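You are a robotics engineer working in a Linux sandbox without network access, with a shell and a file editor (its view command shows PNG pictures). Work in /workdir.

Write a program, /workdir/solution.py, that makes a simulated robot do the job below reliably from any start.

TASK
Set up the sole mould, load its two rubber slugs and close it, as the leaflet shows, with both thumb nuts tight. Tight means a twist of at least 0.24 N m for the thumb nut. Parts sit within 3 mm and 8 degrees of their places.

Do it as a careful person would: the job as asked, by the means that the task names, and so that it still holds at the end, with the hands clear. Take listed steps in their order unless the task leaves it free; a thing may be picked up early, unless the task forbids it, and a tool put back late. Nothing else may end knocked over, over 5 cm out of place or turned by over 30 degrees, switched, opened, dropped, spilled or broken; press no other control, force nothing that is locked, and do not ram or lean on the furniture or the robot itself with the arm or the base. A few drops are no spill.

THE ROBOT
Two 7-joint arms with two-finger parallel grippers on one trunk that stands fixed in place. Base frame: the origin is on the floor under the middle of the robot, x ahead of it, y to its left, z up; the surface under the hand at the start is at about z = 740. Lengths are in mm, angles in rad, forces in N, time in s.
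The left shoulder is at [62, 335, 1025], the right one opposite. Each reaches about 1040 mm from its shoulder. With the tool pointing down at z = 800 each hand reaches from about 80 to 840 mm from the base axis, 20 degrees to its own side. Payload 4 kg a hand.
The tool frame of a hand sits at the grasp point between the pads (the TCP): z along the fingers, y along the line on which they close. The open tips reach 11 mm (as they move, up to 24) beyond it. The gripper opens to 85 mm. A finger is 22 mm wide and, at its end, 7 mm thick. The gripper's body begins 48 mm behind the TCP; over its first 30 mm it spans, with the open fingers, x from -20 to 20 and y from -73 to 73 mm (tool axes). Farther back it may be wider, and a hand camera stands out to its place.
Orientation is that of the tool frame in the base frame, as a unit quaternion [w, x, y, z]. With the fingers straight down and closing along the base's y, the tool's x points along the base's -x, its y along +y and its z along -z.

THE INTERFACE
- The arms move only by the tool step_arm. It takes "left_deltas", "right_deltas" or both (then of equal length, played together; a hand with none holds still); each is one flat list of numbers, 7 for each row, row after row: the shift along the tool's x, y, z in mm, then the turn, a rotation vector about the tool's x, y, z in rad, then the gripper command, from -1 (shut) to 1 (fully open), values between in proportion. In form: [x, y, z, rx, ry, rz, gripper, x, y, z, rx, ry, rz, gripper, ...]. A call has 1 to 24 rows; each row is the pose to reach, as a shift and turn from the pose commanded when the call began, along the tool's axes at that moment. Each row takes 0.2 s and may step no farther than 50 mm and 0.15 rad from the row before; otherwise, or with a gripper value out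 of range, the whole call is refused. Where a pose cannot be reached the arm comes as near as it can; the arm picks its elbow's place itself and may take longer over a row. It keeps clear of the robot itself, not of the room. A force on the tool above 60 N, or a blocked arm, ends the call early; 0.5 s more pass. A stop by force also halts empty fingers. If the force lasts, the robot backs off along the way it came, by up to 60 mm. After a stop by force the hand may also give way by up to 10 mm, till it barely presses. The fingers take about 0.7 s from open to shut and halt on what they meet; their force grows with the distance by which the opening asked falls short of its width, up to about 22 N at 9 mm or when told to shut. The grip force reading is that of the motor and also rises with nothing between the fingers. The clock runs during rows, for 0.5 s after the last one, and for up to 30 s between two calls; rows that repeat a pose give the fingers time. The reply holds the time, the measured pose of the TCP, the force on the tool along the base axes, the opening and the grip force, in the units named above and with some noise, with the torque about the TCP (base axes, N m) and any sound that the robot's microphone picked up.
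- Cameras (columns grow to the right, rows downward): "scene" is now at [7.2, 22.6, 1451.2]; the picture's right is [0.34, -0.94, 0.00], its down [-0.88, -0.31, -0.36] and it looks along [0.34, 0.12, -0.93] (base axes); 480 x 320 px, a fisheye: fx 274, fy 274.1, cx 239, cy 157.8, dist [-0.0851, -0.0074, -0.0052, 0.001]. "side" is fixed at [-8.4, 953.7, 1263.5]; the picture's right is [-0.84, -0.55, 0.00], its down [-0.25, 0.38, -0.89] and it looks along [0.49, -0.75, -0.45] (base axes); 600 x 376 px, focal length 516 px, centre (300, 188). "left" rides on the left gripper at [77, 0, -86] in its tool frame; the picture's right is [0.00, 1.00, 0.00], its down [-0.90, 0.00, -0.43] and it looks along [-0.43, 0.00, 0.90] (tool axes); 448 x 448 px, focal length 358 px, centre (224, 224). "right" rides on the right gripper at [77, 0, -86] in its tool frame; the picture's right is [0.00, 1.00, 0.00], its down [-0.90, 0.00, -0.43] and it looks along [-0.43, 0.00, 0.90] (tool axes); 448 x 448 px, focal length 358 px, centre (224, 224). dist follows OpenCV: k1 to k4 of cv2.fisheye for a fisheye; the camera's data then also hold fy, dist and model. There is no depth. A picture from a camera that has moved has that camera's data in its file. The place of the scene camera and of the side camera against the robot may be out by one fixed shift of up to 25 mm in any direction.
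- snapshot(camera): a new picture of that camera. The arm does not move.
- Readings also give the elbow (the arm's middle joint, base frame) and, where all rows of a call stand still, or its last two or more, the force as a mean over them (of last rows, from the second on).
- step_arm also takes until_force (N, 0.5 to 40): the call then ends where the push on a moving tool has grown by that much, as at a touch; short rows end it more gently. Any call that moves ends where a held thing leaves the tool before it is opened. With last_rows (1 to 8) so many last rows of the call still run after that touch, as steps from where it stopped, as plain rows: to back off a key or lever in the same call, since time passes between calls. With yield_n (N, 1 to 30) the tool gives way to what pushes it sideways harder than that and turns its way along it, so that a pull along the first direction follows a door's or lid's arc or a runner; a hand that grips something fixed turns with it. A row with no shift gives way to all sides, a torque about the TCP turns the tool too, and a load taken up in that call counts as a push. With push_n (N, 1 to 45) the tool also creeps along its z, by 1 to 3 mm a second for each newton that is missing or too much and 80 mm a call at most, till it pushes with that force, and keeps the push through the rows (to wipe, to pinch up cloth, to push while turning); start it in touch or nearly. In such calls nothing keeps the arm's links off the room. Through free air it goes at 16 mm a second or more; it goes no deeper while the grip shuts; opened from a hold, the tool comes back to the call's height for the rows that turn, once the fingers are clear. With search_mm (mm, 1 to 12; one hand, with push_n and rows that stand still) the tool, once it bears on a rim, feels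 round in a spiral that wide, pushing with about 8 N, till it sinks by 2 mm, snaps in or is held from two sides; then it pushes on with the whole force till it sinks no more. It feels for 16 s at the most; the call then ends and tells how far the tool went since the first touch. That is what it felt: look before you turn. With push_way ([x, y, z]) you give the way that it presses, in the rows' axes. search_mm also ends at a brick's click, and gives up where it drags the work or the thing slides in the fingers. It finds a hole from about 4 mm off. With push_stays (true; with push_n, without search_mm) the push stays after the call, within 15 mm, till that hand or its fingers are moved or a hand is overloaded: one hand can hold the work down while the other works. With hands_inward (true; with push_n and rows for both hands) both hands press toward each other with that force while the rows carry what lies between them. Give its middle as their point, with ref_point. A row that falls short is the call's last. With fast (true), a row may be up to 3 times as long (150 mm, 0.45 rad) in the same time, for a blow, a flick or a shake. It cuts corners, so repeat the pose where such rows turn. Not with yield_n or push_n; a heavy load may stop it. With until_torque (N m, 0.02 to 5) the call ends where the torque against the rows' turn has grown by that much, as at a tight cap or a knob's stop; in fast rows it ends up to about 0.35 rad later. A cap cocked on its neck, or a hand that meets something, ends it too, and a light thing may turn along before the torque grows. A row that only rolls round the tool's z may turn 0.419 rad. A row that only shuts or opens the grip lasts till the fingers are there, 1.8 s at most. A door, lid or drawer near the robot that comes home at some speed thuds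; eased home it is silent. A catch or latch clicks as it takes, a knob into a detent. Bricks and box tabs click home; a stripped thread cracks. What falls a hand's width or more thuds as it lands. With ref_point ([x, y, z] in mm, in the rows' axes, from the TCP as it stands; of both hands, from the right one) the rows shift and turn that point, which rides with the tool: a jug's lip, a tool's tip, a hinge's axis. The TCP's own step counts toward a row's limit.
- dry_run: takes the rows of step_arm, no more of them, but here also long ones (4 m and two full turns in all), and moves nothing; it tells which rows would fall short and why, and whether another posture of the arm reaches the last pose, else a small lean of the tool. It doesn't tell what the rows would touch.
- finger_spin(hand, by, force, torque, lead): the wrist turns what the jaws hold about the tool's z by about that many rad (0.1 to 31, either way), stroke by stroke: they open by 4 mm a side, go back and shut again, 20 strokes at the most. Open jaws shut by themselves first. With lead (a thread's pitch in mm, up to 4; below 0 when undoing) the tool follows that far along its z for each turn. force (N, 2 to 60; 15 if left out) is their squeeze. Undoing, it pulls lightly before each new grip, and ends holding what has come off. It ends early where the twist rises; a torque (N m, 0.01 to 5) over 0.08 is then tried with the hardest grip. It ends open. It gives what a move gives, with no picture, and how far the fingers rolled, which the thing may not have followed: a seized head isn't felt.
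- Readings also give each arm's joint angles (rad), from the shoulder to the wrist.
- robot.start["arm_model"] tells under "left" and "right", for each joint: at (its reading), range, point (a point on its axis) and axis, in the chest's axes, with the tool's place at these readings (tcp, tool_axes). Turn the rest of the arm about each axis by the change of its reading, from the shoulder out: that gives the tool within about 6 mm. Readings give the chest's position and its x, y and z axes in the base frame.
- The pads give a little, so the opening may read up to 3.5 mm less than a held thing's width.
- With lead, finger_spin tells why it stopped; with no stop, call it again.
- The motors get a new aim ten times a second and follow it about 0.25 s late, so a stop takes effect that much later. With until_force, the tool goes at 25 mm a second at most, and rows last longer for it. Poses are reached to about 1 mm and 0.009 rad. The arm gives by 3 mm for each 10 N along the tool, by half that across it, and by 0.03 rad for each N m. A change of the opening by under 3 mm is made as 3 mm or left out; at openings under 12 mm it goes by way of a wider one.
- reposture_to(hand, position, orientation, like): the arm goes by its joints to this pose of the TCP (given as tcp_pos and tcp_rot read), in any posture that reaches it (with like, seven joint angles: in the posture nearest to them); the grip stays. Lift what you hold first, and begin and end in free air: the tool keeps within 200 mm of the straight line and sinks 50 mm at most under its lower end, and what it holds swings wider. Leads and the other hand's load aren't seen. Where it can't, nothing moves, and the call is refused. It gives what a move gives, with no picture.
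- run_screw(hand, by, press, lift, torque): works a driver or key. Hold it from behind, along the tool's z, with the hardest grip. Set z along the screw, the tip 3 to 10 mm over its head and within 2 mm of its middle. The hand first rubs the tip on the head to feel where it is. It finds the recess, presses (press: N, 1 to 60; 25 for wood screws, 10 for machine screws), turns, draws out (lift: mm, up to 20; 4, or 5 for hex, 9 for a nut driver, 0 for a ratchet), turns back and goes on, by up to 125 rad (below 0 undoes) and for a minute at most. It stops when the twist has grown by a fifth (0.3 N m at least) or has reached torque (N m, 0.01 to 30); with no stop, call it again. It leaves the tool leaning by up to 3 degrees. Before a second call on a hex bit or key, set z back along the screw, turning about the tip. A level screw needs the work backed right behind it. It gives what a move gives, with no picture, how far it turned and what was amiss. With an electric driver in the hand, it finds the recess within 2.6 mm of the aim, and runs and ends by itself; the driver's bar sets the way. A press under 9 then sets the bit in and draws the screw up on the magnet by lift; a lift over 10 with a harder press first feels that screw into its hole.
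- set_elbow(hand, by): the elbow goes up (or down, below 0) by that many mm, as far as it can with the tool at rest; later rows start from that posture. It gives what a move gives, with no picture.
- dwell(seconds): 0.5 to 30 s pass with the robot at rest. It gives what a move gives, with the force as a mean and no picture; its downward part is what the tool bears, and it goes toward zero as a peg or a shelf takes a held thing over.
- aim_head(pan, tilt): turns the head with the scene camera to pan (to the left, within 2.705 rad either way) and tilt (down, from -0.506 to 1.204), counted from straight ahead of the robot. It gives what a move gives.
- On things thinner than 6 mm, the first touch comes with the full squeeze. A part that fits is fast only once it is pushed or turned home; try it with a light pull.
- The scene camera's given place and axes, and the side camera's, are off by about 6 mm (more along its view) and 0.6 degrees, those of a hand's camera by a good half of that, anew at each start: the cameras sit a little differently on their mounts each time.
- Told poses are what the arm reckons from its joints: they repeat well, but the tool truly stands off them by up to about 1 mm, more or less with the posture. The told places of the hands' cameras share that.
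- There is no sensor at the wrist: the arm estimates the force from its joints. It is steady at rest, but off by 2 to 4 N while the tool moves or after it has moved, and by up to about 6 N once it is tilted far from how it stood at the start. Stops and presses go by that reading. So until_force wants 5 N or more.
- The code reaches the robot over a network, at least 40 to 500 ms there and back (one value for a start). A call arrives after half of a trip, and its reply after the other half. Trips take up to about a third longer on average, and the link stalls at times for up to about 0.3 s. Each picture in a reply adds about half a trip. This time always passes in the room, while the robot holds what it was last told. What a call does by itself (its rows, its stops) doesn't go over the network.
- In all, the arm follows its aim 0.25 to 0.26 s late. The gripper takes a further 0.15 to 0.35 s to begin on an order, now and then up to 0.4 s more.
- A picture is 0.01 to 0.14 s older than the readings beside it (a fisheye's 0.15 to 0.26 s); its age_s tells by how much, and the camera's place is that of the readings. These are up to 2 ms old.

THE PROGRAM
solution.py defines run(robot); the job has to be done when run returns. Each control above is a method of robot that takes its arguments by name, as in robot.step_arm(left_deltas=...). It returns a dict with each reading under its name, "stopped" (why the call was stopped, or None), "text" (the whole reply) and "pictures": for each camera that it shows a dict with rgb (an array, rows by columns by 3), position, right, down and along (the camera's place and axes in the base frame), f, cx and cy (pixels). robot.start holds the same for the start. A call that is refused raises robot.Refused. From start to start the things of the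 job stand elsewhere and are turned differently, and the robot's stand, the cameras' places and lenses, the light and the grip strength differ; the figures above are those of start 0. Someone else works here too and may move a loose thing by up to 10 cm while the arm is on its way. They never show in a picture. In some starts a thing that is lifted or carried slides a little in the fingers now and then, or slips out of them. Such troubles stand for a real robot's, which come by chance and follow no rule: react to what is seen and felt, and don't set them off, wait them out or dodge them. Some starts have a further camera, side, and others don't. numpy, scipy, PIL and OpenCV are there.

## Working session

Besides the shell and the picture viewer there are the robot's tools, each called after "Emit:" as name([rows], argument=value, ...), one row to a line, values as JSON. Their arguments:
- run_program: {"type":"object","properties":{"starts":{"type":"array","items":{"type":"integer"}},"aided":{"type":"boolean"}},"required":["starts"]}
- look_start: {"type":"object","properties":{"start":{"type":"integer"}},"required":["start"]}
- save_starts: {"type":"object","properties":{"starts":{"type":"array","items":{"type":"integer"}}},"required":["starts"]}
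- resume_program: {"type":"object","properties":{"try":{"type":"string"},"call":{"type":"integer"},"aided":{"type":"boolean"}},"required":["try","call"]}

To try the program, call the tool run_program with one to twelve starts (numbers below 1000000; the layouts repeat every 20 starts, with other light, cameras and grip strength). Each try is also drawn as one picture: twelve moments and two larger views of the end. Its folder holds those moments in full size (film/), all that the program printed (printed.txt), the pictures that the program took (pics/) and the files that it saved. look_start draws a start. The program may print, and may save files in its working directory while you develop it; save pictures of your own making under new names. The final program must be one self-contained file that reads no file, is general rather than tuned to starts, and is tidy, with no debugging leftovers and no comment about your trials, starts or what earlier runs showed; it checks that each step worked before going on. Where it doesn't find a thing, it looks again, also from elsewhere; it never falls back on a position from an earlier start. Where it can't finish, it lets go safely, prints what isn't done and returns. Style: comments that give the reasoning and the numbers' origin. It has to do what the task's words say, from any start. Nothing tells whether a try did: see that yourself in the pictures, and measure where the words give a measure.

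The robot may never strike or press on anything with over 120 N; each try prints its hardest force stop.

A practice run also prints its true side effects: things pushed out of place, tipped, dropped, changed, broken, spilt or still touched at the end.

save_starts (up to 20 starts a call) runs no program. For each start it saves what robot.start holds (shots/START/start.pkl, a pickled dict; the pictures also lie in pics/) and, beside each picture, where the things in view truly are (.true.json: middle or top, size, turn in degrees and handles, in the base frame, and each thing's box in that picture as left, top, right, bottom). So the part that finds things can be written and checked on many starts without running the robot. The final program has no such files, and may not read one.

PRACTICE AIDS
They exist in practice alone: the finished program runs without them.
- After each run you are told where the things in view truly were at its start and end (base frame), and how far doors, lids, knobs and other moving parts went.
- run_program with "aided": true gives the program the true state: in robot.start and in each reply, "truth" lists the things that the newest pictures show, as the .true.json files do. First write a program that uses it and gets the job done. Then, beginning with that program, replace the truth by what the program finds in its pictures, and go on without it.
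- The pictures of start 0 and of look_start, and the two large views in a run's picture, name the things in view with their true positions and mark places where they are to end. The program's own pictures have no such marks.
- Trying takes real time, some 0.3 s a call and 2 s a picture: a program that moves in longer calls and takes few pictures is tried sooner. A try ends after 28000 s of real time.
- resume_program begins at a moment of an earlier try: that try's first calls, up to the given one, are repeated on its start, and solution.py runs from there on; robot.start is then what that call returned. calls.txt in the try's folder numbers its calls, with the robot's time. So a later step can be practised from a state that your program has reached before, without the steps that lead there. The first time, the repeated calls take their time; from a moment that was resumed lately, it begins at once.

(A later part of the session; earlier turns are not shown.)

```bash
cd /workdir; cat src/e_hand.py src/f_plan.py
```

```text
# ----------------------------------------------------------------------------
# The arms
# ----------------------------------------------------------------------------
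UPPER_ARM, FOREARM, HAND_LENGTH = 421.0, 314.4, 309.4  # between the joints of arm_model
ROW_TURN = 7.0  # 24 such rows stay under half a turn, where a rotation vector would wrap


def surface(solids, step):
    points = []
    for solid in solids:
        spans = zip(solid.corners.min(0), solid.corners.max(0))
        grid = np.array(list(itertools.product(*[np.linspace(a, b, int((b - a) / step) + 2) for a, b in spans])))
        depth = -(grid @ solid.planes[:, :3].T + solid.planes[:, 3]).max(1)
        points += [solid.corners, grid[(depth > -0.1) & (depth < step / 3)]]
    return np.vstack(points)


# Palm, motor housing, camera and wrist in tool axes, measured in pictures of the hand.
BODY = surface([block((-20, 20), (-25, 25), (-79, -47)), block((-53, 40), (-38, 38), (-127, -79)),
                block((40, 99), (-16, 16), (-127, -79)), block((-50, 80), (-50, 50), (-360, -127))], 25)


@functools.lru_cache(None)
def finger_points(width):
    solids = finger_solids(width)
    return np.vstack([surface(solids[0::3] + solids[1::3], 7), surface(solids[2::3], 14)])


def headroom(relief, poses, width, margin):
    """Least height of the hand over all that is within margin of it, for each pose."""
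    return np.minimum(relief.headroom(poses, finger_points(round(width)), margin),
                      relief.headroom(poses, BODY, margin + 9) - 5)


def straight(start, end, step):
    distance, angle = gap(start, end)
    n = int(max(distance / step, angle / ROW_TURN)) + 1
    return [blend(start, end, (i + 1) / n) for i in range(n)]


def flight(start, end, via, extra_turn):
    """Poses from start to end, turning evenly about the vertical; at a via point the fingers hang down."""
    places = np.array([start[:3, 3], *via, end[:3, 3]])
    leans = np.array([swing(-UP, start[:3, 2]), *[np.zeros(3) for _ in via], swing(-UP, end[:3, 2])])
    upright = spin(-leans[0]) @ start[:3, :3]
    yaw = wrap(heading(spin(-leans[-1]) @ end[:3, 0]) - heading(upright[:, 0])) + extra_turn
    rows = np.maximum(norm(np.diff(places, axis=0)) / 35, norm(np.diff(leans, axis=0)) / 4) + 0.01
    knots = np.r_[0, np.cumsum(rows)] / rows.sum()
    fastest = abs(yaw) + (norm(np.diff(leans, axis=0)) / np.diff(knots)).max()
    s = np.linspace(0, 1, int(max(rows.sum(), fastest / ROW_TURN)) + 2)
    places, leans = [np.transpose([np.interp(s, knots, column) for column in a.T]) for a in (places, leans)]
    poses = np.tile(np.eye(4), (len(s), 1, 1))
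    poses[:, :3, 3], poses[:, :3, :3] = places, spin(leans) @ spin(np.outer(s * yaw, UP)) @ upright
    return poses


class Hand:
    def __init__(self, robot, side):
        self.robot, self.side = robot, side
        sign = 1 if side == "left" else -1
        self.shoulder = np.add(robot.start["chest position"], (62, 335 * sign, 0))
        self.park = pose((300, 580 * sign, 1020)) @ turn(z=-90) @ DOWN  # beyond the other hand's reach
        self.mount, self.gains, self.pads = np.eye(4), np.ones(3, np.float32), None  # the camera's calibration
        self.opening = 85.0
        self.load, self.span = None, 0.0  # the thing in the fingers, with its pose in tool axes, and its width
        self.read(robot.start)

    def read(self, reply, aim=None):
        """Take the readings, and keep track of the commanded pose, from which all rows count.

        After an early end it is only known to be near the measured one. Joint
        friction scatters single readings by 0.5 mm, so later ones are averaged in.
        """
        def reading(name):
            return np.array(reply[f"{self.side}_{name}"], float)

        self.pose = pose(reading("tcp_pos"), Rotation.from_quat(np.roll(reading("tcp_rot"), -1)).as_matrix())
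        self.width, self.force, self.elbow = float(reading("gripper_width")), reading("contact_force"), reading("elbow")
        self.readings = 0 if aim is None else self.readings + 1
        self.aim = self.pose if aim is None else blend(aim, self.pose, max(1 / self.readings, 0.2))

    def posture(self, poses):
        """With the elbow up: its place, the wrist's distance, and the angles of the last three joints."""
        x, z = poses[..., :3, 0], poses[..., :3, 2]
        wrist = poses[..., :3, 3] - HAND_LENGTH * z - self.shoulder
        out, d = unit(wrist), np.clip(norm(wrist), 110, 735)[..., None]
        along = (UPPER_ARM ** 2 - FOREARM ** 2 + d ** 2) / (2 * d)
        elbow = along * out + np.sqrt(UPPER_ARM ** 2 - along ** 2) * unit(UP - out * out[..., 2:])
        forearm = unit(wrist - elbow)
        hinge = np.cross(forearm, z)
        return (elbow + self.shoulder, norm(wrist), angle_between(hinge, np.cross(UP, out)),
                angle_between(forearm, z), angle_between(np.cross(z, hinge), x))

    def strain(self, poses):
        """0 for an easy pose, 1 near the arm's limits.

        The elbow's range allows 245 to 735 mm from shoulder to wrist; the wrist
        bends by 117 degrees and rolls by 175, and is singular when straight.
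        """
        _, distance, twist, bend, roll = self.posture(poses)
        return np.max([(distance - 640) / 80, (330 - distance) / 70, (twist - 50) / 40, (bend - 95) / 17,
                       (35 - bend) / 20, (roll - 110) / 42, 0 * roll], axis=0)

    def play(self, poses, **options):
        """Run through poses, one to a row. Returns False if the arm did not get to the last."""
        for i in range(0, len(poses), 24):
            some = np.array(poses[i:i + 24])
            moves = inv(self.aim) @ some
            rows = np.c_[moves[:, :3, 3], np.radians(rotvec(moves[:, :3, :3])), [self.opening / 42.5 - 1] * len(some)]
            reply = self.robot.step_arm(**{f"{self.side}_deltas": rows.ravel().tolist()}, **options)
            early = reply["stopped"] or "push_n" in options or any("reach" in key for key in reply)
            self.read(reply, None if early else some[-1])
            if self.load and self.width < self.span - 5:
                raise Dropped(f"the {self.load.shape.name} left the fingers")
            if early:
                return False
        return True

    def move(self, goal, step=15):
        """A short straight move through free air."""
        for _ in range(3):
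            self.play(straight(self.aim, goal, step) + [goal])
            distance, angle = gap(self.pose, goal)
            if distance < 0.9 and angle < 0.6:
                return
            self.aim, self.readings = self.pose, 1
        if distance > 3 or angle > 2:
            raise Trouble(f"the {self.side} arm does not get to its pose")

    def feel(self, goal, force):
        """Go slowly to goal; True if something was met on the way. Short rows end it gently."""
        return not self.play(straight(self.aim, goal, 2.5), until_force=force)

    def sink(self, goal, force, slow=()):
        """Go straight down on to goal; True if something was met on the way.

        A stop takes effect 0.25 s late, so rows are short near the heights in slow, where a touch is likely.
        """
        heights = [self.aim[2, 3] - goal[2, 3]]
        while heights[-1] > 0:
            heights.append(max(heights[-1] - (1.2 if any(-3 < heights[-1] - h < 5 for h in slow) else 3.5), 0))
        return not self.play([raised(goal, height) for height in heights], until_force=force)

    def grip(self, opening):
        self.opening = min(opening, 85.0)
        self.play([self.aim])

    def route(self, start, end, relief, load, width):
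        """Poses that go up, across and down, no higher than needed; None if the arm cannot follow any.

        A load is carried low, so that a slip does no harm, but 40 mm up, which
        clears all but the tallest parts wherever they may have been put.
        Empty fingers stay above those too.
        """
        limit = max(1.1, *(self.strain(np.array([start, end])) + 0.1))
        middle = (start[:3, 3] + end[:3, 3]) / 2
        detours = [[middle + (x, y, 0)] for x in (0, -120, 120, -240) for y in (0, -120, 120)]
        found = []
        for via in [[]] + detours:
            for extra_turn in (0, 360, -360):
                poses = flight(start, end, via, extra_turn)
                if self.posture(poses)[-1].max() > 110 + 42 * limit + 10:
                    continue
                if load:
                    points = apply(load.pose, load.shape.edges[::2, :3])
                    lift = np.maximum(14 - np.minimum(relief.headroom(poses, points, 21), headroom(relief, poses, width, 21)),
                                      TABLE + 40 - (poses[:, 2, :3] @ points.T + poses[:, 2, 3:]).min(1))
                else:
                    lift = np.maximum(20 - headroom(relief, poses, width, 21), TABLE + 100 - poses[:, 2, 3])
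                apart = abs(np.subtract.outer(*[np.arange(len(poses))] * 2))
                poses[:, 2, 3] = (poses[:, 2, 3] + np.maximum(lift, 0) - 15 * np.maximum(apart - 1, 0)).max(1)
                if self.strain(poses).max() < limit:
                    found.append((len(poses) + lift.max() / 5, poses))
            if found and not via and lift.max() < 130:
                break
        if not found:
            return None
        poses = min(found, key=lambda entry: entry[0])[1]
        # The arm follows a row late; a repeated pose keeps it from cutting the corners.
        return straight(start, poses[0], 30) + list(poses) + [poses[-1]] + straight(poses[-1], end, 25) + [end]

    def travel(self, goal, relief):
        for _ in range(3):
            poses = self.route(self.aim, goal, relief, self.load, self.width)
            if poses is None:
                break
            arrived = self.play(poses)
            # The arm lets its elbow drift, and then meets limits that it need not.
            if norm(self.posture(self.pose)[0] - self.elbow) > 70:
                self.read(self.robot.set_elbow(hand=self.side, by=200), self.aim if arrived else None)
            if arrived:
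                distance, angle = gap(self.pose, goal)
                return self.move(goal) if distance > 0.9 or angle > 0.6 else None
        raise Trouble(f"the {self.side} arm finds no way")

    def picture(self):
        return self.robot.snapshot(camera=self.side)["pictures"][self.side]

    def view(self):
        return View(self.picture(), self)

    def viewpoint(self, point, height, relief, sides):
        """The cost and the pose of the best look at a point from that height.

        Sides are the headings in which the camera should best stand off the hand.
        """
        centred = DOWN @ shift(0.477 * height - 77, 0, 86 - height)  # the camera looks 25.5 degrees aslant
        yaws, leans = np.array(list(itertools.product(range(0, 360, 15), (0, -13, 13, -26, 26)))).T
        poses = np.array([pose(point) @ turn(z=yaw + 180) @ turn(y=lean) @ centred for yaw, lean in zip(yaws, leans)])
        cramped = np.maximum(20 - headroom(relief, poses, 85, 21), 0)
        poses[:, 2, 3] += cramped
        sight = point + np.linspace(0.15, 1, 18)[:, None, None] * (poses[:, :3] @ (77, 0, -86, 1) - point)
        hidden = (relief.under(sight, 6) > sight[..., 2] + 5).any(0)
        strain = self.strain(poses)
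        costs = (abs(wrap(np.subtract.outer(yaws, sides))).min(1) / 50 + abs(leans) / 26 + (leans < 0) * 0.3
                 + cramped / 30 + 3 * hidden + np.where(strain < 1, strain, np.inf))
        return costs.min(), poses[costs.argmin()]


# ----------------------------------------------------------------------------
# Which hand takes which part, how, and where to
# ----------------------------------------------------------------------------
class Seat:
    """A place in the mould. A part first meets its pins or holes at the height entry above it."""

    def __init__(self, shape, x, y, z, entry):
        self.shape, self.entry = shape, entry
        self.pose = shift(x, y, z) @ pose(shape.origin)


# The leaflet's steps. The insert goes first while there is room for the fingers
# on both its sides. A nut comes to rest on the start of the thread.
STEPS = [
    [Seat(INSERT, 0, 0, 0, 7)], [Seat(HEEL, 0, 0, 0, 7)], [Seat(TOE, 0, 0, 0, 7)],
    [Seat(CORE_PIN, x, y, 0, 10) for x, y in CORE_HOLES],
    [Seat(SLUG, x, y, 10, 0) for x, y in ((-44, 0), (43, 2.5))],
    [Seat(GUIDE_PIN, x, y, -16, 16) for x, y in GUIDE_HOLES],
    [Seat(SILVER, 0, 0, 0, 42)], [Seat(RED, 0, 0, 0, 42)],
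    [Seat(LID, 0, 0, 26, 34)],
    [Seat(COLLAR, x, y, 34, 26) for x, y in STUDS],
    [Seat(NUT, x, y, 48, 12) for x, y in STUDS],
]

# Where the middle between the fingertips may go (x, y, z as drawn), the heading
# of the pads, the part's width there, and a cost. The tips stay 2 mm or more
# above whatever is beside the part in the mould.
HOLDS = {
    INSERT: [(0, 0, 2, 90, 23.8, 0), (0, 9, 2, 90, 23.8, 0.8), (0, -9, 2, 90, 23.8, 0.8), (0, -0.3, 2, 0, 54, 2.5)],
    HEEL: [(-42, -0.1, 2, 0, 47.6, 0), (-45, 0, 2, 90, 65, 2.5)],
    TOE: [(38, 0.1, 2, 0, 59.1, 0), (45, 3, 2, 90, 65, 2.5)],
    SILVER: [(0, 39.8, 13, 0, 26.5, 0), (-20, 38.6, 13, 0, 27, 1.5)],
    RED: [(0, -40.2, 13, 0, 25.3, 0), (-20, -39.2, 13, 0, 25.5, 1.5), (20, -41, 13, 0, 22.5, 1.5)],
    LID: [(0, 0, 26, 0, 16.1, 0)],
    CORE_PIN: [(0, 0, 12.5, 0, 9.9, 0), (0, 0, 16, 0, 9.9, 1), (5, 0, 12.5, 0, 9.9, 1), (-5, 0, 12.5, 0, 9.9, 1)],
    GUIDE_PIN: [(0, 0, 32, 0, 9.9, 0), (0, 0, 43, 0, 9.9, 1)],
    SLUG: [(0, 0, 2.5, 0, 26, 0), (5, 0, 2.5, 0, 26, 1), (-5, 0, 2.5, 0, 26, 1)],
    COLLAR: [(0, 0, 2, 0, 23.3, 0), (5, 0, 2, 0, 23.3, 1), (-5, 0, 2, 0, 23.3, 1)],
    NUT: [(0, 0, 4, 0, 31.3, 0), (0, 0, 10.5, 0, 31.3, 1.5)],
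}
PAD = 11.0  # half a finger's width


class Grip:
    """A way to hold a thing: the tool's pose in the thing's own axes."""

    def __init__(self, tool, width, cost=0.0):
        self.tool, self.width, self.cost = tool, width, cost


def make_grip(shape, x, y, z, yaw, pitch, width, cost):
    """A pitch leans the hand about the line on which it closes."""
    tips = pose(-shape.origin) @ shift(x, y, z) @ turn(z=yaw) @ turn(y=pitch) @ DOWN
    return Grip(tips @ shift(z=-tip(width)), width, cost)


def top_grips(shape):
    return [make_grip(shape, x, y, z + PAD * np.sin(np.radians(abs(pitch))), yaw + back, pitch, width, cost + abs(pitch) / 15)
            for x, y, z, yaw, width, cost in HOLDS[shape] for pitch in (0, -14, 14, -26, 26)
            for back in ((0, 180) if shape.repeats else (0,))]


def side_grips(shape):
    """For a round thing on its side. To stand it up, the hand leans one way in taking it and
    the other way in setting it down; the pads' corners have to clear the table both times."""
    if shape.repeats:
        return []
    width, length, found = HOLDS[shape][0][4], shape.size[2], []
    for pitch in (35, 45, 55, 90, 135):
        sin, cos = np.sin(np.radians(pitch)), np.cos(np.radians(pitch))
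        beyond = min(width / 2 - 1.2 - PAD * abs(cos), 4 * sin)
        z = max(1.5 + PAD * sin, length / 2 - 6 * cos)
        heights = {90: (length / 2, length / 2 - 5, length / 2 + 5), 135: (length - 1.5 - PAD * sin,)}.get(pitch, (z,))
        if shape is GUIDE_PIN and pitch < 90:
            heights = (17.5 + PAD * sin,)  # above the 16 mm that go into the base
        found += [make_grip(shape, -side * beyond, 0, z, 0, side * pitch, width, 3) for side in (-1, 1) for z in heights]
    return found


def twins(shape, T):
    """The poses in which a thing looks as it does in T."""
    if shape.repeats:
        return np.array([T @ turn(z=angle) for angle in range(0, 360, shape.repeats)])
    if 2 < lean(T) < 178:
        T = T @ turn(z=heading(T[2]))  # begin where the fingers close along a level line
    ends = (np.eye(4), UPSIDE_DOWN) if shape in (CORE_PIN, SLUG, COLLAR) else (np.eye(4),)
    return np.array([T @ end @ turn(z=angle) for end in ends for angle in range(0, 360, 15)])


def backed_off(tools, distance):
    """Tool poses moved as steeply upwards as the pads can slide along what is between them."""
    closing = tools[..., :3, 1]
    out = tools.copy()
    out[..., :3, 3] += distance * unit(UP - closing * closing[..., 2:])
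    return out


class Site:
    """Where a thing is to be taken or left, in any of some poses, with the fingers wider by any of spares."""

    def __init__(self, what, poses, others, spares, cost=0.0):
        self.what, self.poses, self.spares, self.cost = what, poses, spares, cost
        self.relief = Relief(others, around(poses[0, :3, 3], 130), 1.5)

    def room(self, tools, width):
        """By how much each tool pose may be out before a finger hits something, and the opening for it."""
        best, opening = np.full(len(tools), -1.0), np.zeros(len(tools))
        way = np.vstack([backed_off(tools, distance) for distance in (0, 15, 35)])
        for spare in self.spares:
            alive = self.relief.headroom(tools, finger_points(round(width)), 0) > 0.3
            for margin in (0, 1.5, 3, 4.5, 7.5):
                alive &= (self.relief.headroom(way, finger_points(round(width + spare)), margin) > 0.3).reshape(3, -1).all(0)
                better = alive & (min(margin, spare / 2) > best)
                best[better], opening[better] = min(margin, spare / 2), width + spare
        return best, opening

    def stances(self, hands, grip, relief):
        """The thing's poses that allow this grip, the openings, and the costs for each hand."""
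        tools = self.poses @ grip.tool
        strains = np.array([np.maximum(hand.strain(tools), hand.strain(raised(tools, 70))) for hand in hands])
        usable = (strains < 1).any(0) & (tools[:, 2, 2] < -0.5) & (relief.headroom(tools, BODY, 6) > 5)
        if not usable.any():
            return self.poses[:0], np.zeros(0), strains[:, :0]
        tools, strains = tools[usable], strains[:, usable]
        margin, opening = self.room(tools, grip.width)
        costs = self.cost + 5 / (1 + np.maximum(margin, 0)) + 3 * abs(tools[:, 2, 1]) + 1.5 * strains ** 2
        return self.poses[usable], opening, np.where((strains < 1) & (margin >= 0), costs, np.inf)


class Plan:
    def __init__(self, cost, hand, grip, thing, lying, opening, seat, goal):
        self.cost, self.hand, self.grip, self.thing, self.opening, self.seat = cost, hand, grip, thing, opening, seat
        self.lying, self.goal = lying, goal  # the thing's pose before and after
        self.take, self.leave = lying @ grip.tool, goal @ grip.tool


def cheapest(hands, scene, sources, targets, choice):
    """The best plan to bring one of the sources to one of the targets by a choice of grips, or None."""
    relief, plans = Relief(scene.things()), []
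    for grip in sorted(choice, key=lambda grip: grip.cost):
        if len(plans) > 8 and grip.cost + 1.5 > min(plan.cost for plan in plans):
            break
        takes = [(site, *site.stances(hands, grip, relief)) for site in sources]
        takes = [take for take in takes if np.isfinite(take[-1]).any()]
        leaves = [(site, *site.stances(hands, grip, relief)) for site in targets if takes]
        for (source, lying, opening, first), (target, goals, _, second) in itertools.product(takes, leaves):
            for i, hand in enumerate(hands):
                # Small turns and short ways are preferred, so a hand keeps to the plan that it has begun.
                tools = lying @ grip.tool
                costs = (grip.cost + first[i] + norm(tools[:, :3, 3] - hand.pose[:3, 3]) / 1500
                         + np.minimum(angle_between(tools[:, :3, 0], hand.pose[:3, 0]), 30) / 100)[:, None] + second[i]
                costs += angle_between(tools[:, None, :3, 0], (goals @ grip.tool)[:, :3, 0]) / 300
                if np.isfinite(costs).any():
                    a, b = np.unravel_index(costs.argmin(), costs.shape)
                    plans.append(Plan(costs[a, b], hand, grip, source.what, lying[a], opening[a], target.what, goals[b]))
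    for plan in sorted(plans, key=lambda plan: plan.cost)[:20]:
        load = Thing(plan.thing.shape, inv(plan.grip.tool))
        if plan.hand.route(plan.take, raised(plan.leave, 45), Relief(scene.things(plan.thing)), load, plan.grip.width):
            return plan
    return None


def free_sites(hands, scene, thing, rest):
    """Some level, empty places within easy reach of both hands, for a thing to wait in the given attitude."""
    others, shape = scene.things(thing), thing.shape
    relief, mould = Relief(others), scene.mould()
    lowest = cv2.erode(relief.height, relief.disc(6))
    spots = relief.grid[::6, ::6].reshape(-1, 2)
    spots = spots[scene.on_table(spots, shape.radius + 25)]
    reach = np.array([norm(spots - hand.shoulder[:2]) for hand in hands])
    awkward = (np.maximum(reach - 560, 0).sum(0) + 2 * np.maximum(370 - reach, 0).sum(0)) / 100
    sites = []
    for yaw in (0, 90, -90, 180) if shape.repeats else (0,):
        poses = np.tile(mould @ turn(z=yaw) @ rest, (len(spots), 1, 1))
        level = relief.under(spots)
        poses[:, :3, 3] = np.c_[spots, level + shape.depth(rest)]
        points = shape.edges[::3, :3] @ poses[:, :3, :3].transpose(0, 2, 1) + poses[:, None, :3, 3]
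        even = (level < TABLE + 10) & (lowest[relief.cells(points)].min(1) > level - 1)
        crowded = [relief.under(points, margin).max(1) > level + 1 for margin in (12, 24, 39, 60)]
        costs = np.where(even & ~crowded[0], awkward + np.dot((1.5, 0.7, 0.3), crowded[1:]), np.inf)
        costs += abs(yaw) / 90 + norm(spots - thing.place[:2]) / 600 + 0.2 * RANDOM.random(len(spots))
        for _ in range(4):
            i = costs.argmin()
            if np.isfinite(costs[i]):
                turns = [twins(shape, pose(poses[i, :3, 3], spin(angle * UP) @ poses[i, :3, :3]))
                         for angle in (range(0, 360, 45) if rest is ON_SIDE else (0,))]
                sites.append(Site(None, np.vstack(turns), others, (8,), costs[i]))
                costs[norm(spots - spots[i]) < 90] = np.inf
    return sites


def make_plan(hands, scene, things, seats):
    """Straight into a seat if one grip serves both ends; else to a place from which the next try is easier."""
    shape = things[0].shape
    every = top_grips(shape) + side_grips(shape)
    sources = [Site(thing, twins(shape, thing.pose), scene.things(thing), (16, 10, 6)) for thing in things]
    others = [thing for thing in scene.things() if thing not in things]
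    targets = [Site(seat, twins(shape, scene.mould() @ seat.pose), others, (7,)) for seat in seats]
    # A slanting grip is too rough for a seat, but a guide pin is too slim to be stood on the table.
    plan = seats and cheapest(hands, scene, sources, targets, every if shape is GUIDE_PIN else top_grips(shape))
    for rest, source in itertools.product(rests(shape)[:2], sources):
        if not plan and (rest is not ON_SIDE or lean(source.what.pose) > 50):
            plan = cheapest(hands, scene, [source], free_sites(hands, scene, source.what, rest), every)
    return plan
```

```bash
cd /workdir; cat src/g_job.py; cat dev/tail.py dev/mk.sh
```

```text
# ----------------------------------------------------------------------------
# The job
# ----------------------------------------------------------------------------
STAND_OFF = 40  # from here the camera has the whole of a small part in sight beyond the fingertips
HOVER = 12      # a load waits this far above its pins or holes while it is lined up
TOUCH = 7       # N; the force reading wanders by up to 4 N while the arm moves
TORQUE = 0.32   # N m; a third over the 0.24 asked, for the error of the reading
PATIENCE = 4   # rounds without a further part fitted, before the job is given up
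PITCH = 1.5     # of the studs' thread


class Job:
    def __init__(self, robot):
        self.robot, self.scene = robot, Scene()
        self.hands = [Hand(robot, side) for side in ("left", "right")]
        self.lost_at = {}  # for a shape, where one of its kind was last missed
        self.audit_due = False

    # ---- looking ----
    def go(self, hand, goal):
        """Only one hand is over the table at a time."""
        relief = Relief(self.scene.things())
        for other in self.hands:
            if other is not hand and gap(other.pose, other.park)[0] > 10:
                other.travel(other.park, relief)
        hand.travel(goal, relief)

    def look(self, hands, point, height, sides):
        """A picture of a point by the hand that is best placed for it."""
        relief = Relief(self.scene.things())
        options = [(*hand.viewpoint(point, height, relief, sides), hand) for hand in hands]
        cost, goal, hand = min(options, key=lambda option: option[0] + 1.5 * (gap(option[2].pose, option[2].park)[0] < 10))
        if not np.isfinite(cost):
            raise Trouble("no camera gets to that place")
        self.go(hand, goal)
        if hand.opening < 80:
            hand.grip(85)
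        return hand.view()

    def look_twice(self, point, height):
        """Two pictures from sides a right angle or more apart, which between them show heights."""
        first = self.look(self.hands, point, height, range(0, 360, 15))
        side = heading(first.tool[:3, 0])
        return [first, self.look([first.hand], point, height, (side - 110, side + 110))]

    def survey(self):
        """Picture the whole table, calibrate the hand cameras on it and find the parts."""
        scene, views = self.scene, []
        for hand in self.hands:
            hand.read(self.robot.set_elbow(hand=hand.side, by=200))
        # From 330 mm up a picture spans 400 mm; the last row leans outwards to see beyond the arm's reach.
        rows = [(300, 1070, 12), (480, 1070, 12), (600, 1090, -10)]
        for hand, columns in zip(self.hands, ((200, 410, 620), (-40, -290))):
            for i, y in enumerate(columns):
                for x, z, tilt in rows[::-1] if i % 2 else rows:
                    x = min(x, 560) if y > 500 else x
                    yaw = min(0, heading((x + 77, y) - hand.shoulder[:2]) - 40)
                    self.go(hand, pose((x, y, z)) @ turn(z=yaw) @ turn(y=tilt) @ DOWN @ shift(-77, 0, 86))
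                    views.append(hand.view())
            own = [view for view in views if view.hand is hand]
            hand.gains = colour_gains([view.image for view in own])
            sight_pads(hand, own)
        scene.find_fixtures(self.hands, views)
        base, *racks = [thing.place for thing in scene.fixtures[:3]]
        for hand, point in zip(self.hands[::-1], (np.mean(racks, axis=0), base - 18 * UP)):
            views += [self.look([hand], point, 250, [heading(point - hand.shoulder) + side]) for side in (135, 45, -45, -135)]
        scene.sharpen(self.hands, views)
        scene.loose = scene.racked_pins()
        scene.discover(views, [shape for shape in PARTS if shape is not GUIDE_PIN])
        note('survey', scene=scene, hands=self.hands)  #DEV

    def hunt(self, shape):
        """Look for one more loose thing of a shape, outwards from where it was missed."""
        scene = self.scene
        centre = self.lost_at.get(shape, scene.mould()[:3, 3])[:2]
        spots = centre + 170 * np.array(list(itertools.product(range(-5, 6), range(-8, 9))))
        spots = spots[scene.on_table(spots, -40)]
        known = len(scene.loose)
        for spot in sorted(spots, key=lambda spot: norm(spot - centre)):
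            if Relief([scene.fixture(LEAFLET)]).under(spot) > TABLE + 60:
                continue
            try:
                views = self.look_twice(np.r_[spot, TABLE + 15], 230)
            except Trouble:
                continue
            scene.discover(views, [shape], around(spot, 140 + shape.radius))
            if len(scene.loose) > known:
                return
        raise Impossible(f"a {shape.name} is nowhere to be seen")

    def measure(self, thing, views):
        """Find a loose thing's exact pose in close pictures. Someone may have moved it meanwhile."""
        scene, shape = self.scene, thing.shape
        others = scene.things(thing)
        scene.draw(views, others)
        found = settle(shape, views, thing.pose, others)
        # The last picture is taken from nearest the grasp, so it shares the arm's error there.
        T, *ratings = refine(shape, views[-1:], found.pose, stiffness((2, 2, 0.15, 0.3, 0.3, 1)))
        note('measure', Thing(shape, T, score(*ratings)), views=views, joint=found.score, moved=T[:3, 3] - thing.place, last=T[:3, 3] - found.place, ratings=ratings)  #DEV
        if min(found.score, score(*ratings)) < 0.45:
            self.miss(thing)
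            raise Trouble(f"the {shape.name} is not where it was")
        thing.pose, thing.score = T, found.score

    def miss(self, thing):
        self.scene.loose.remove(thing)
        self.lost_at[thing.shape] = thing.place

    def sight_mould(self, view):
        """The mould's axes as this picture has them. The errors of arm and camera, about 1 mm,
        are the same for all in the picture and so drop out between a part and its seat."""
        base = self.scene.fixture(BASE)
        T, outline, _ = refine(BASE, [view], base.pose, stiffness((1.2, 1.2, 0.6, 0.15, 0.15, 0.25)))
        note('mould', Thing(BASE, T, outline), views=[view], off=offsets(T[None], base.pose[None])[0])  #DEV
        return (T if outline > 0.35 else base.pose) @ pose(-BASE.origin)

    def sight_load(self, hand, view, level=None):
        """Update where the load sits in the fingers; level is the height of its middle, if that is known."""
        shape, axes = hand.load.shape, view.tool[:3, :3]
        expected = view.tool @ hand.load.pose
        if level is not None:
            expected = raised(expected, level - expected[2, 3])
        fits = []
        # Held firm, it is where it was taken. If it has slid, then only along the pads.
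        for give, n in (((0.7, 0.3, 0.5, 0.4, 0.8, 1.5), 12), ((3, 0.3, 3, 0.5, 6, 1.5), 100)):
            known, seeds = stiffness(give, axes), scatter(expected, n, give, axes)
            if level is not None:
                known[2, 2], seeds[:, 2, 3] = 1 / 0.15 ** 2, level
            fits.append(refine(shape, [view], best_of(shape, [view], seeds, known, seeds[[0] * n]), known, expected))
        T, outline, _ = fits[1] if fits[1][1] > fits[0][1] + 0.1 else fits[0]
        note('load', Thing(shape, T, outline), views=[view], rated=[f[1] for f in fits], off=(offsets(T[None], (view.tool @ hand.load.pose)[None])[0].reshape(2, 3) @ axes).ravel())  #DEV
        hand.load.pose = inv(view.tool) @ T
        view.draw(shape.solids, T, 1.0)

    # ---- handling ----
    def fetch(self, things, seats):
        """Take hold of one of the things; returns the plan for it."""
        scene, shape = self.scene, things[0].shape
        plan = make_plan(self.hands, scene, things, seats)
        thing = plan.thing if plan else things[0]
        height = 150 + shape.radius
        if plan:
            side = heading(plan.take[:3, 0])
            views = [self.look([plan.hand], thing.place, height, (side - 80, side + 80))]
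        else:
            views = self.look_twice(thing.place, height)
            self.measure(thing, views)
            plan = make_plan(self.hands, scene, [thing], seats)
        for _ in range(4):
            if not plan:
                raise Trouble(f"no grip is free on the {shape.name}")
            note('plan', plan=plan)  #DEV
            hand, ready = plan.hand, backed_off(plan.take, STAND_OFF)
            distance, angle = gap(hand.pose, ready)
            if distance < 10 and angle < 12 and len(views) > 1:
                break
            hand.opening = plan.opening
            self.go(hand, ready)
            views.append(hand.view())
            self.measure(thing, views[-3:])
            plan = make_plan(self.hands, scene, [thing], seats)
        else:
            raise Trouble(f"the {shape.name} is hard to make out")
        hand.opening = plan.opening
        hand.move(ready)
        hand.feel(plan.take, TOUCH)
        short = gap(hand.pose, plan.take)[0]
        if short < 2.5:
            hand.grip(0)
        note('grasp', Thing(shape, plan.lying), short=short, width=hand.width, want=plan.grip.width, force=hand.force)  #DEV
        if short >= 2.5 or abs(hand.width - plan.grip.width) > 3.5:
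            hand.grip(plan.opening)
            hand.move(ready)
            raise Trouble(f"the fingers did not get round the {shape.name}")
        # Closing has centred the part between the pads.
        held = inv(hand.pose) @ plan.lying
        hand.load, hand.span = Thing(shape, shift(y=inv(plan.grip.tool)[1, 3] - held[1, 3]) @ held), hand.width
        scene.loose.remove(thing)
        hand.move(raised(hand.aim, 20), 5)
        return plan

    def line_up(self, plan, resting=None):
        """The tool's pose that puts the load in its place; resting is how high above that it stands on something."""
        hand, scene = plan.hand, self.scene
        view = hand.view()
        scene.draw([view], scene.things())
        self.sight_load(hand, view, None if resting is None else plan.goal[2, 3] + resting)
        goal = plan.goal
        if plan.seat:
            goal = self.sight_mould(view) @ inv(scene.mould()) @ goal
        held = view.tool @ hand.load.pose
        if not plan.thing.shape.repeats:  # a round thing needs no turn about its axis
            goal = pose(goal[:3, 3], spin(swing(held[:3, 2], goal[:3, 2])) @ held[:3, :3])
        return goal @ inv(hand.load.pose)

    def deliver(self, plan):
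        """Carry the load to its place, lower it until it stands there, and let go."""
        hand, entry = plan.hand, plan.seat.entry if plan.seat else 0
        self.go(hand, raised(plan.leave, entry + HOVER))
        goal = self.line_up(plan)
        for attempt in range(4):
            hand.move(raised(goal, entry + (HOVER - 3 if attempt == 0 else 6)))
            if not hand.sink(raised(goal, entry + 3), TOUCH):
                note('near', err=hand.pose[:3, 3] - goal[:3, 3] - (entry + 3) * UP)  #DEV
                hand.aim = hand.pose  # so the next rows make up for what joint friction has left
                hand.sink(raised(goal, -4), TOUCH, (4, entry + 4))
            short = hand.pose[2, 3] - goal[2, 3]
            note('down', err=hand.pose[:3, 3] - goal[:3, 3], force=hand.force, width=hand.width)  #DEV
            if 1.5 < short < entry - 3:
                # It is on its pins or in its hole, and only rubs.
                hand.sink(raised(hand.pose, -short - 3), 2 * TOUCH, (3,))
                short = hand.pose[2, 3] - goal[2, 3]
                note('rubbed', err=hand.pose[:3, 3] - goal[:3, 3], force=hand.force, width=hand.width)  #DEV
            if not plan.seat or (short < 1.5 and (entry or short > -1.2 or attempt)):
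                break
            # What the part stands on tells its height, which one picture alone does not.
            goal = self.line_up(plan, entry if abs(short - entry) < 5 else None)
        else:
            raise Trouble(f"the {plan.thing.shape.name} does not go into its place")
        return self.let_go(hand)

    def let_go(self, hand):
        thing = Thing(hand.load.shape, hand.pose @ hand.load.pose)
        self.scene.loose.append(thing)
        hand.load = None
        hand.grip(hand.width + 7.5)
        hand.move(backed_off(hand.aim, STAND_OFF), 8)
        return thing

    def sits(self, thing, seat, views):
        """Whether the pictures show the thing in the seat, well within the 3 mm and 8 degrees allowed."""
        scene, shape = self.scene, thing.shape
        scene.draw(views, scene.things(thing))
        goal, known = scene.mould() @ seat.pose, stiffness((3, 3, 1, 2, 2, 3))
        T, *ratings = refine(shape, views, best_of(shape, views, scatter(goal, 12, (1, 1, 0.3, 0, 0, 0.5)), known), known, goal)
        views[-1].draw(shape.solids, T)
        off = inv(self.sight_mould(views[-1]) @ seat.pose) @ T
        note('seated', Thing(shape, T, score(*ratings)), views=views, off=off[:3, 3], turn=rotvec(off[:3, :3]), ratings=ratings)  #DEV
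        return score(*ratings) > 0.45 and norm(off[:3, 3]) < 2.2 and lean(off) < 5

    def confirm(self, thing, seat, views):
        """Book a thing as fitted or as loose; it gets a second, closer look before it counts as loose."""
        scene = self.scene
        good = self.sits(thing, seat, views) or self.sits(thing, seat, self.look_twice(thing.place, 150 + thing.shape.radius))
        scene.fitted.pop(seat, None)
        scene.loose = [other for other in scene.loose if other is not thing]
        if good:
            scene.fitted[seat] = Thing(thing.shape, scene.mould() @ seat.pose)
        else:
            scene.loose.append(thing)
        return good

    def audit(self):
        """Check that all fitted parts that can still be seen are in their places."""
        scene = self.scene
        views = self.look_twice(scene.mould()[:3, 3] + 15 * UP, 270)
        for seat, thing in list(scene.fitted.items()):
            scene.draw(views, scene.things(thing))
            if max(shown(view, thing) for view in views) > 0.7 and not self.confirm(thing, seat, views):
                print(f"a {thing.shape.name} has left its place")
        self.audit_due = False

    def advance(self, seats):
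        """Bring one part into one of the seats, or at least a stage nearer."""
        scene, shape = self.scene, seats[0].shape
        if sum(thing.shape is shape for thing in scene.loose) < len(seats):
            self.hunt(shape)
        # Whatever lies astray on the mould has to go first.
        things = [thing for thing in scene.loose if self.over_mould(thing.place)][:1]
        things = things or sorted((thing for thing in scene.loose if thing.shape is shape),
                                  key=lambda thing: -thing.score)[:len(seats)]
        plan = self.fetch(things, seats if things[0].shape is shape else [])
        thing = self.deliver(plan)
        if plan.seat and not self.confirm(thing, plan.seat, [plan.hand.view()]):
            raise Trouble(f"the {shape.name} does not sit right")
        self.audit_due |= bool(plan.seat) and shape is RED  # the last sight of the inside

    def over_mould(self, point, margin=0):
        return (abs(apply(inv(self.scene.mould()), point)[:2]) < BASE.size[:2] / 2 + margin).all()

    def set_down(self, hand):
        """Put a load that cannot be fitted on a free spot, as it is held."""
        load, scene = hand.load, self.scene
        thing = Thing(load.shape, hand.pose @ load.pose)
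        grip, relief = Grip(inv(load.pose), hand.width), Relief(scene.things())
        options = []
        for rest in rests(load.shape)[:2]:
            for site in free_sites(self.hands, scene, thing, rest):
                goals, _, costs = site.stances([hand], grip, relief)
                options += [(cost, goal) for cost, goal in zip(costs[0] + 9 * (rest is ON_SIDE), goals) if np.isfinite(cost)]
        if not options:
            raise Trouble(f"there is no room to put the {load.shape.name} down")
        goal = min(options, key=lambda option: option[0])[1]
        self.deliver(Plan(0, hand, grip, thing, thing.pose, 0, None, goal))

    def recover(self):
        """Leave both hands empty, and note where a part fell."""
        for hand in self.hands:
            self.audit_due |= self.over_mould(hand.pose[:3, 3], 40)
            if hand.load and hand.width > hand.span - 5:
                self.set_down(hand)
            if hand.load:
                self.lost_at[hand.load.shape], hand.load = hand.pose[:3, 3], None

    def empty_seats(self):
        """Those of the first step that is not complete."""
        steps = ([seat for seat in step if seat not in self.scene.fitted] for step in STEPS)
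        return next(filter(None, steps), [])

    def assemble(self):
        best, idle, upset = 0, 0, False
        while self.empty_seats():
            idle = 0 if len(self.scene.fitted) > best else idle + 1
            best = max(best, len(self.scene.fitted))
            if idle > PATIENCE:
                raise Impossible(f"the {self.empty_seats()[0].shape.name} could not be fitted")
            try:
                if upset:
                    self.recover()
                if self.audit_due:
                    self.audit()
                upset = False
                self.advance(self.empty_seats())
            except Trouble as trouble:
                print(f"{trouble}; trying again")
                note('TROUBLE', text=str(trouble))  #DEV
                upset = True

    def tighten(self, nut):
        """Run a nut down its stud until it takes the torque."""
        scene = self.scene
        site = Site(nut, twins(NUT, nut.pose), scene.things(nut), (12,))
        plan = cheapest(self.hands, scene, [site], [site], top_grips(NUT)[:1])
        hand = plan.hand
        hand.opening = plan.opening
        self.go(hand, raised(plan.take, STAND_OFF))
        view = hand.view()
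        scene.draw([view], scene.things(nut))
        T, *ratings = refine(NUT, [view], nut.pose, stiffness((2, 2, 0.5, 0.3, 0.3, 1)))
        note('nut', Thing(NUT, T, score(*ratings)), views=[view], off=T[:3, 3] - nut.place)  #DEV
        hand.feel(pose(T[:3, 3] - nut.place) @ plan.take, TOUCH)
        start = hand.pose[2, 3]
        for _ in range(6):
            reply = self.robot.finger_spin(hand=hand.side, by=25.0, force=15, torque=TORQUE, lead=PITCH)
            hand.read(reply)
            note('spin', rolled=reply["fingers rolled"], strokes=reply["strokes"], stopped=reply["stopped"], sunk=start - hand.pose[2, 3], xy=hand.pose[:2, 3] - nut.place[:2])  #DEV
            if reply["stopped"] and reply["fingers rolled"] < 0.3:
                break
        nut.pose = raised(nut.pose, scene.mould()[2, 3] + 44 + NUT.origin[2] - nut.place[2])
        hand.opening = hand.width
        hand.move(raised(hand.aim, STAND_OFF))

    def park(self):
        for hand in self.hands:
            if gap(hand.pose, hand.park)[0] > 10:
                hand.travel(hand.park, Relief(self.scene.things()))


def run(robot):
    job = Job(robot)
    try:
        job.survey()
        job.assemble()
        nuts = [thing for thing in job.scene.fitted.values() if thing.shape is NUT]
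        for nut in nuts + nuts[:1]:  # the second nut may ease the first
            job.tighten(nut)
        print("The mould is loaded and closed, and both thumb nuts are tight.")
    except (Trouble, Impossible) as trouble:
        print(f"Not done: {trouble}.")
    job.park()
import pickle,time,os,traceback
class Rec:
    def __init__(s,r):
        s.r=r;s.start=r.start;s.Refused=r.Refused;s.n=0;s.t=0;s.f=open('replies.pkl','wb');s.truth=None;s.save('start',{},r.start)
    def save(s,name,kw,o):
        o=dict(o);o['pictures']={k:{**p,'rgb':cv2.imencode('.png',np.asarray(p['rgb']))[1]} for k,p in o.get('pictures',{}).items()}
        pickle.dump((name,kw,o),s.f);s.f.flush()
    def __getattr__(s,name):
        def call(**kw):
            o=getattr(s.r,name)(**kw);s.n+=1;s.t=o.get('time_s',s.t);s.save(name,kw,o)
            if name=='snapshot': s.truth=o.get('truth')
            x=[k for k in o if not k.startswith(('left_','right_','chest','head','text','truth','time_s','pictures','stopped','fingers r','strokes','taken','stopped')) and 'allow a turn' not in k and o[k]!='row 1']
            st=o['stopped']
            if x or (st and 'changed by as much' not in st and name!='finger_spin'): note('reply',stopped=st and st[:110],extra={k:o[k] for k in x})
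            return o
        return call
REC=None;LOG=None;NOTES=None;SAVED={}
def fmt(v):
    if isinstance(v,(list,tuple,np.ndarray)) and not isinstance(v,str): return '['+' '.join(fmt(x) for x in v)+']'
    if isinstance(v,(float,np.floating)): return f'{v:.2f}'.rstrip('0').rstrip('.') if abs(v)<1 else f'{v:.1f}'
    return str(v)
def pack(t): return (t.shape.name,t.pose.copy(),t.score)
def note(tag,thing=None,views=(),quiet=False,scene=None,hands=None,plan=None,**kw):
    if REC is None or quiet: return
    o=f'{REC.n} {REC.t:.0f}s {tag}'
    if thing:
        o+=f' {thing.shape.name} s{thing.score:.2f}'
        if tag in('measure','cand'):o+=f' {fmt(thing.place)} t{lean(thing.pose):.0f}'
        tr=[t for t in REC.truth or [] if norm(thing.place-t['centre'])<12 and thing.shape.name.split()[0] in t['name']] if tag!='cand' else []
        if tr: o+=f" tru{fmt(thing.place-tr[0]['centre'])}t{tr[0].get('tilt')}"
    if plan:
        pit=angle_between(-plan.grip.tool[:3,2],UP);o+=f" {plan.hand.side} {plan.thing.shape.name} c{plan.cost:.1f} p{pit:.0f} o{plan.opening-plan.grip.width:.0f} {'seat' if plan.seat else 'RELAY'}{fmt(plan.goal[:2,3].round())}"
    if scene: o+=' '+fmt(scene.mould()[:3,3])+' '+' '.join(f'{sum(t.shape is s for t in scene.loose)}' for s in PARTS)+' fix'+fmt([t.score for t in scene.fixtures])
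    o+=''.join(f' {k}={fmt(v)}' for k,v in kw.items());LOG.write(o+'\n');LOG.flush()
    for v in views:
        if not hasattr(v,'id'):
            v.id=len(SAVED);SAVED[v.id]=1;pickle.dump(('view',v.id,v.hand.side,cv2.imencode('.png',v.image)[1],v.told,v.f,v.centre,v.tool,v.width,v.hand.mount,v.hand.gains),NOTES)
    sc=JOB.scene
    pickle.dump(('note',o,thing and pack(thing),[v.id for v in views],[[pack(t) for t in l] for l in(sc.fixtures,sc.fitted.values(),sc.loose)],sc.rim,[(h.mount,h.gains) for h in JOB.hands],REC.truth),NOTES);NOTES.flush()
_run=run;_Job=Job
def Job(robot):
    global JOB
    JOB=_Job(robot);return JOB
def run(robot):
    global REC,LOG,NOTES
    REC=Rec(robot);LOG=open('log.txt','w');NOTES=open('notes.pkl','wb');t=time.time();c=time.process_time()
    try: _run(REC)
    except Exception: LOG.write(traceback.format_exc());raise
    finally: note('end',real=time.time()-t,cpu=time.process_time()-c)
cd /workdir
if [ $# -eq 0 ]; then cat src/*.py | grep -v '#DEV$' > solution.py; else cat src/*.py "$@" > solution.py; fi
python3 -c "import ast;ast.parse(open('/workdir/solution.py').read())"
```

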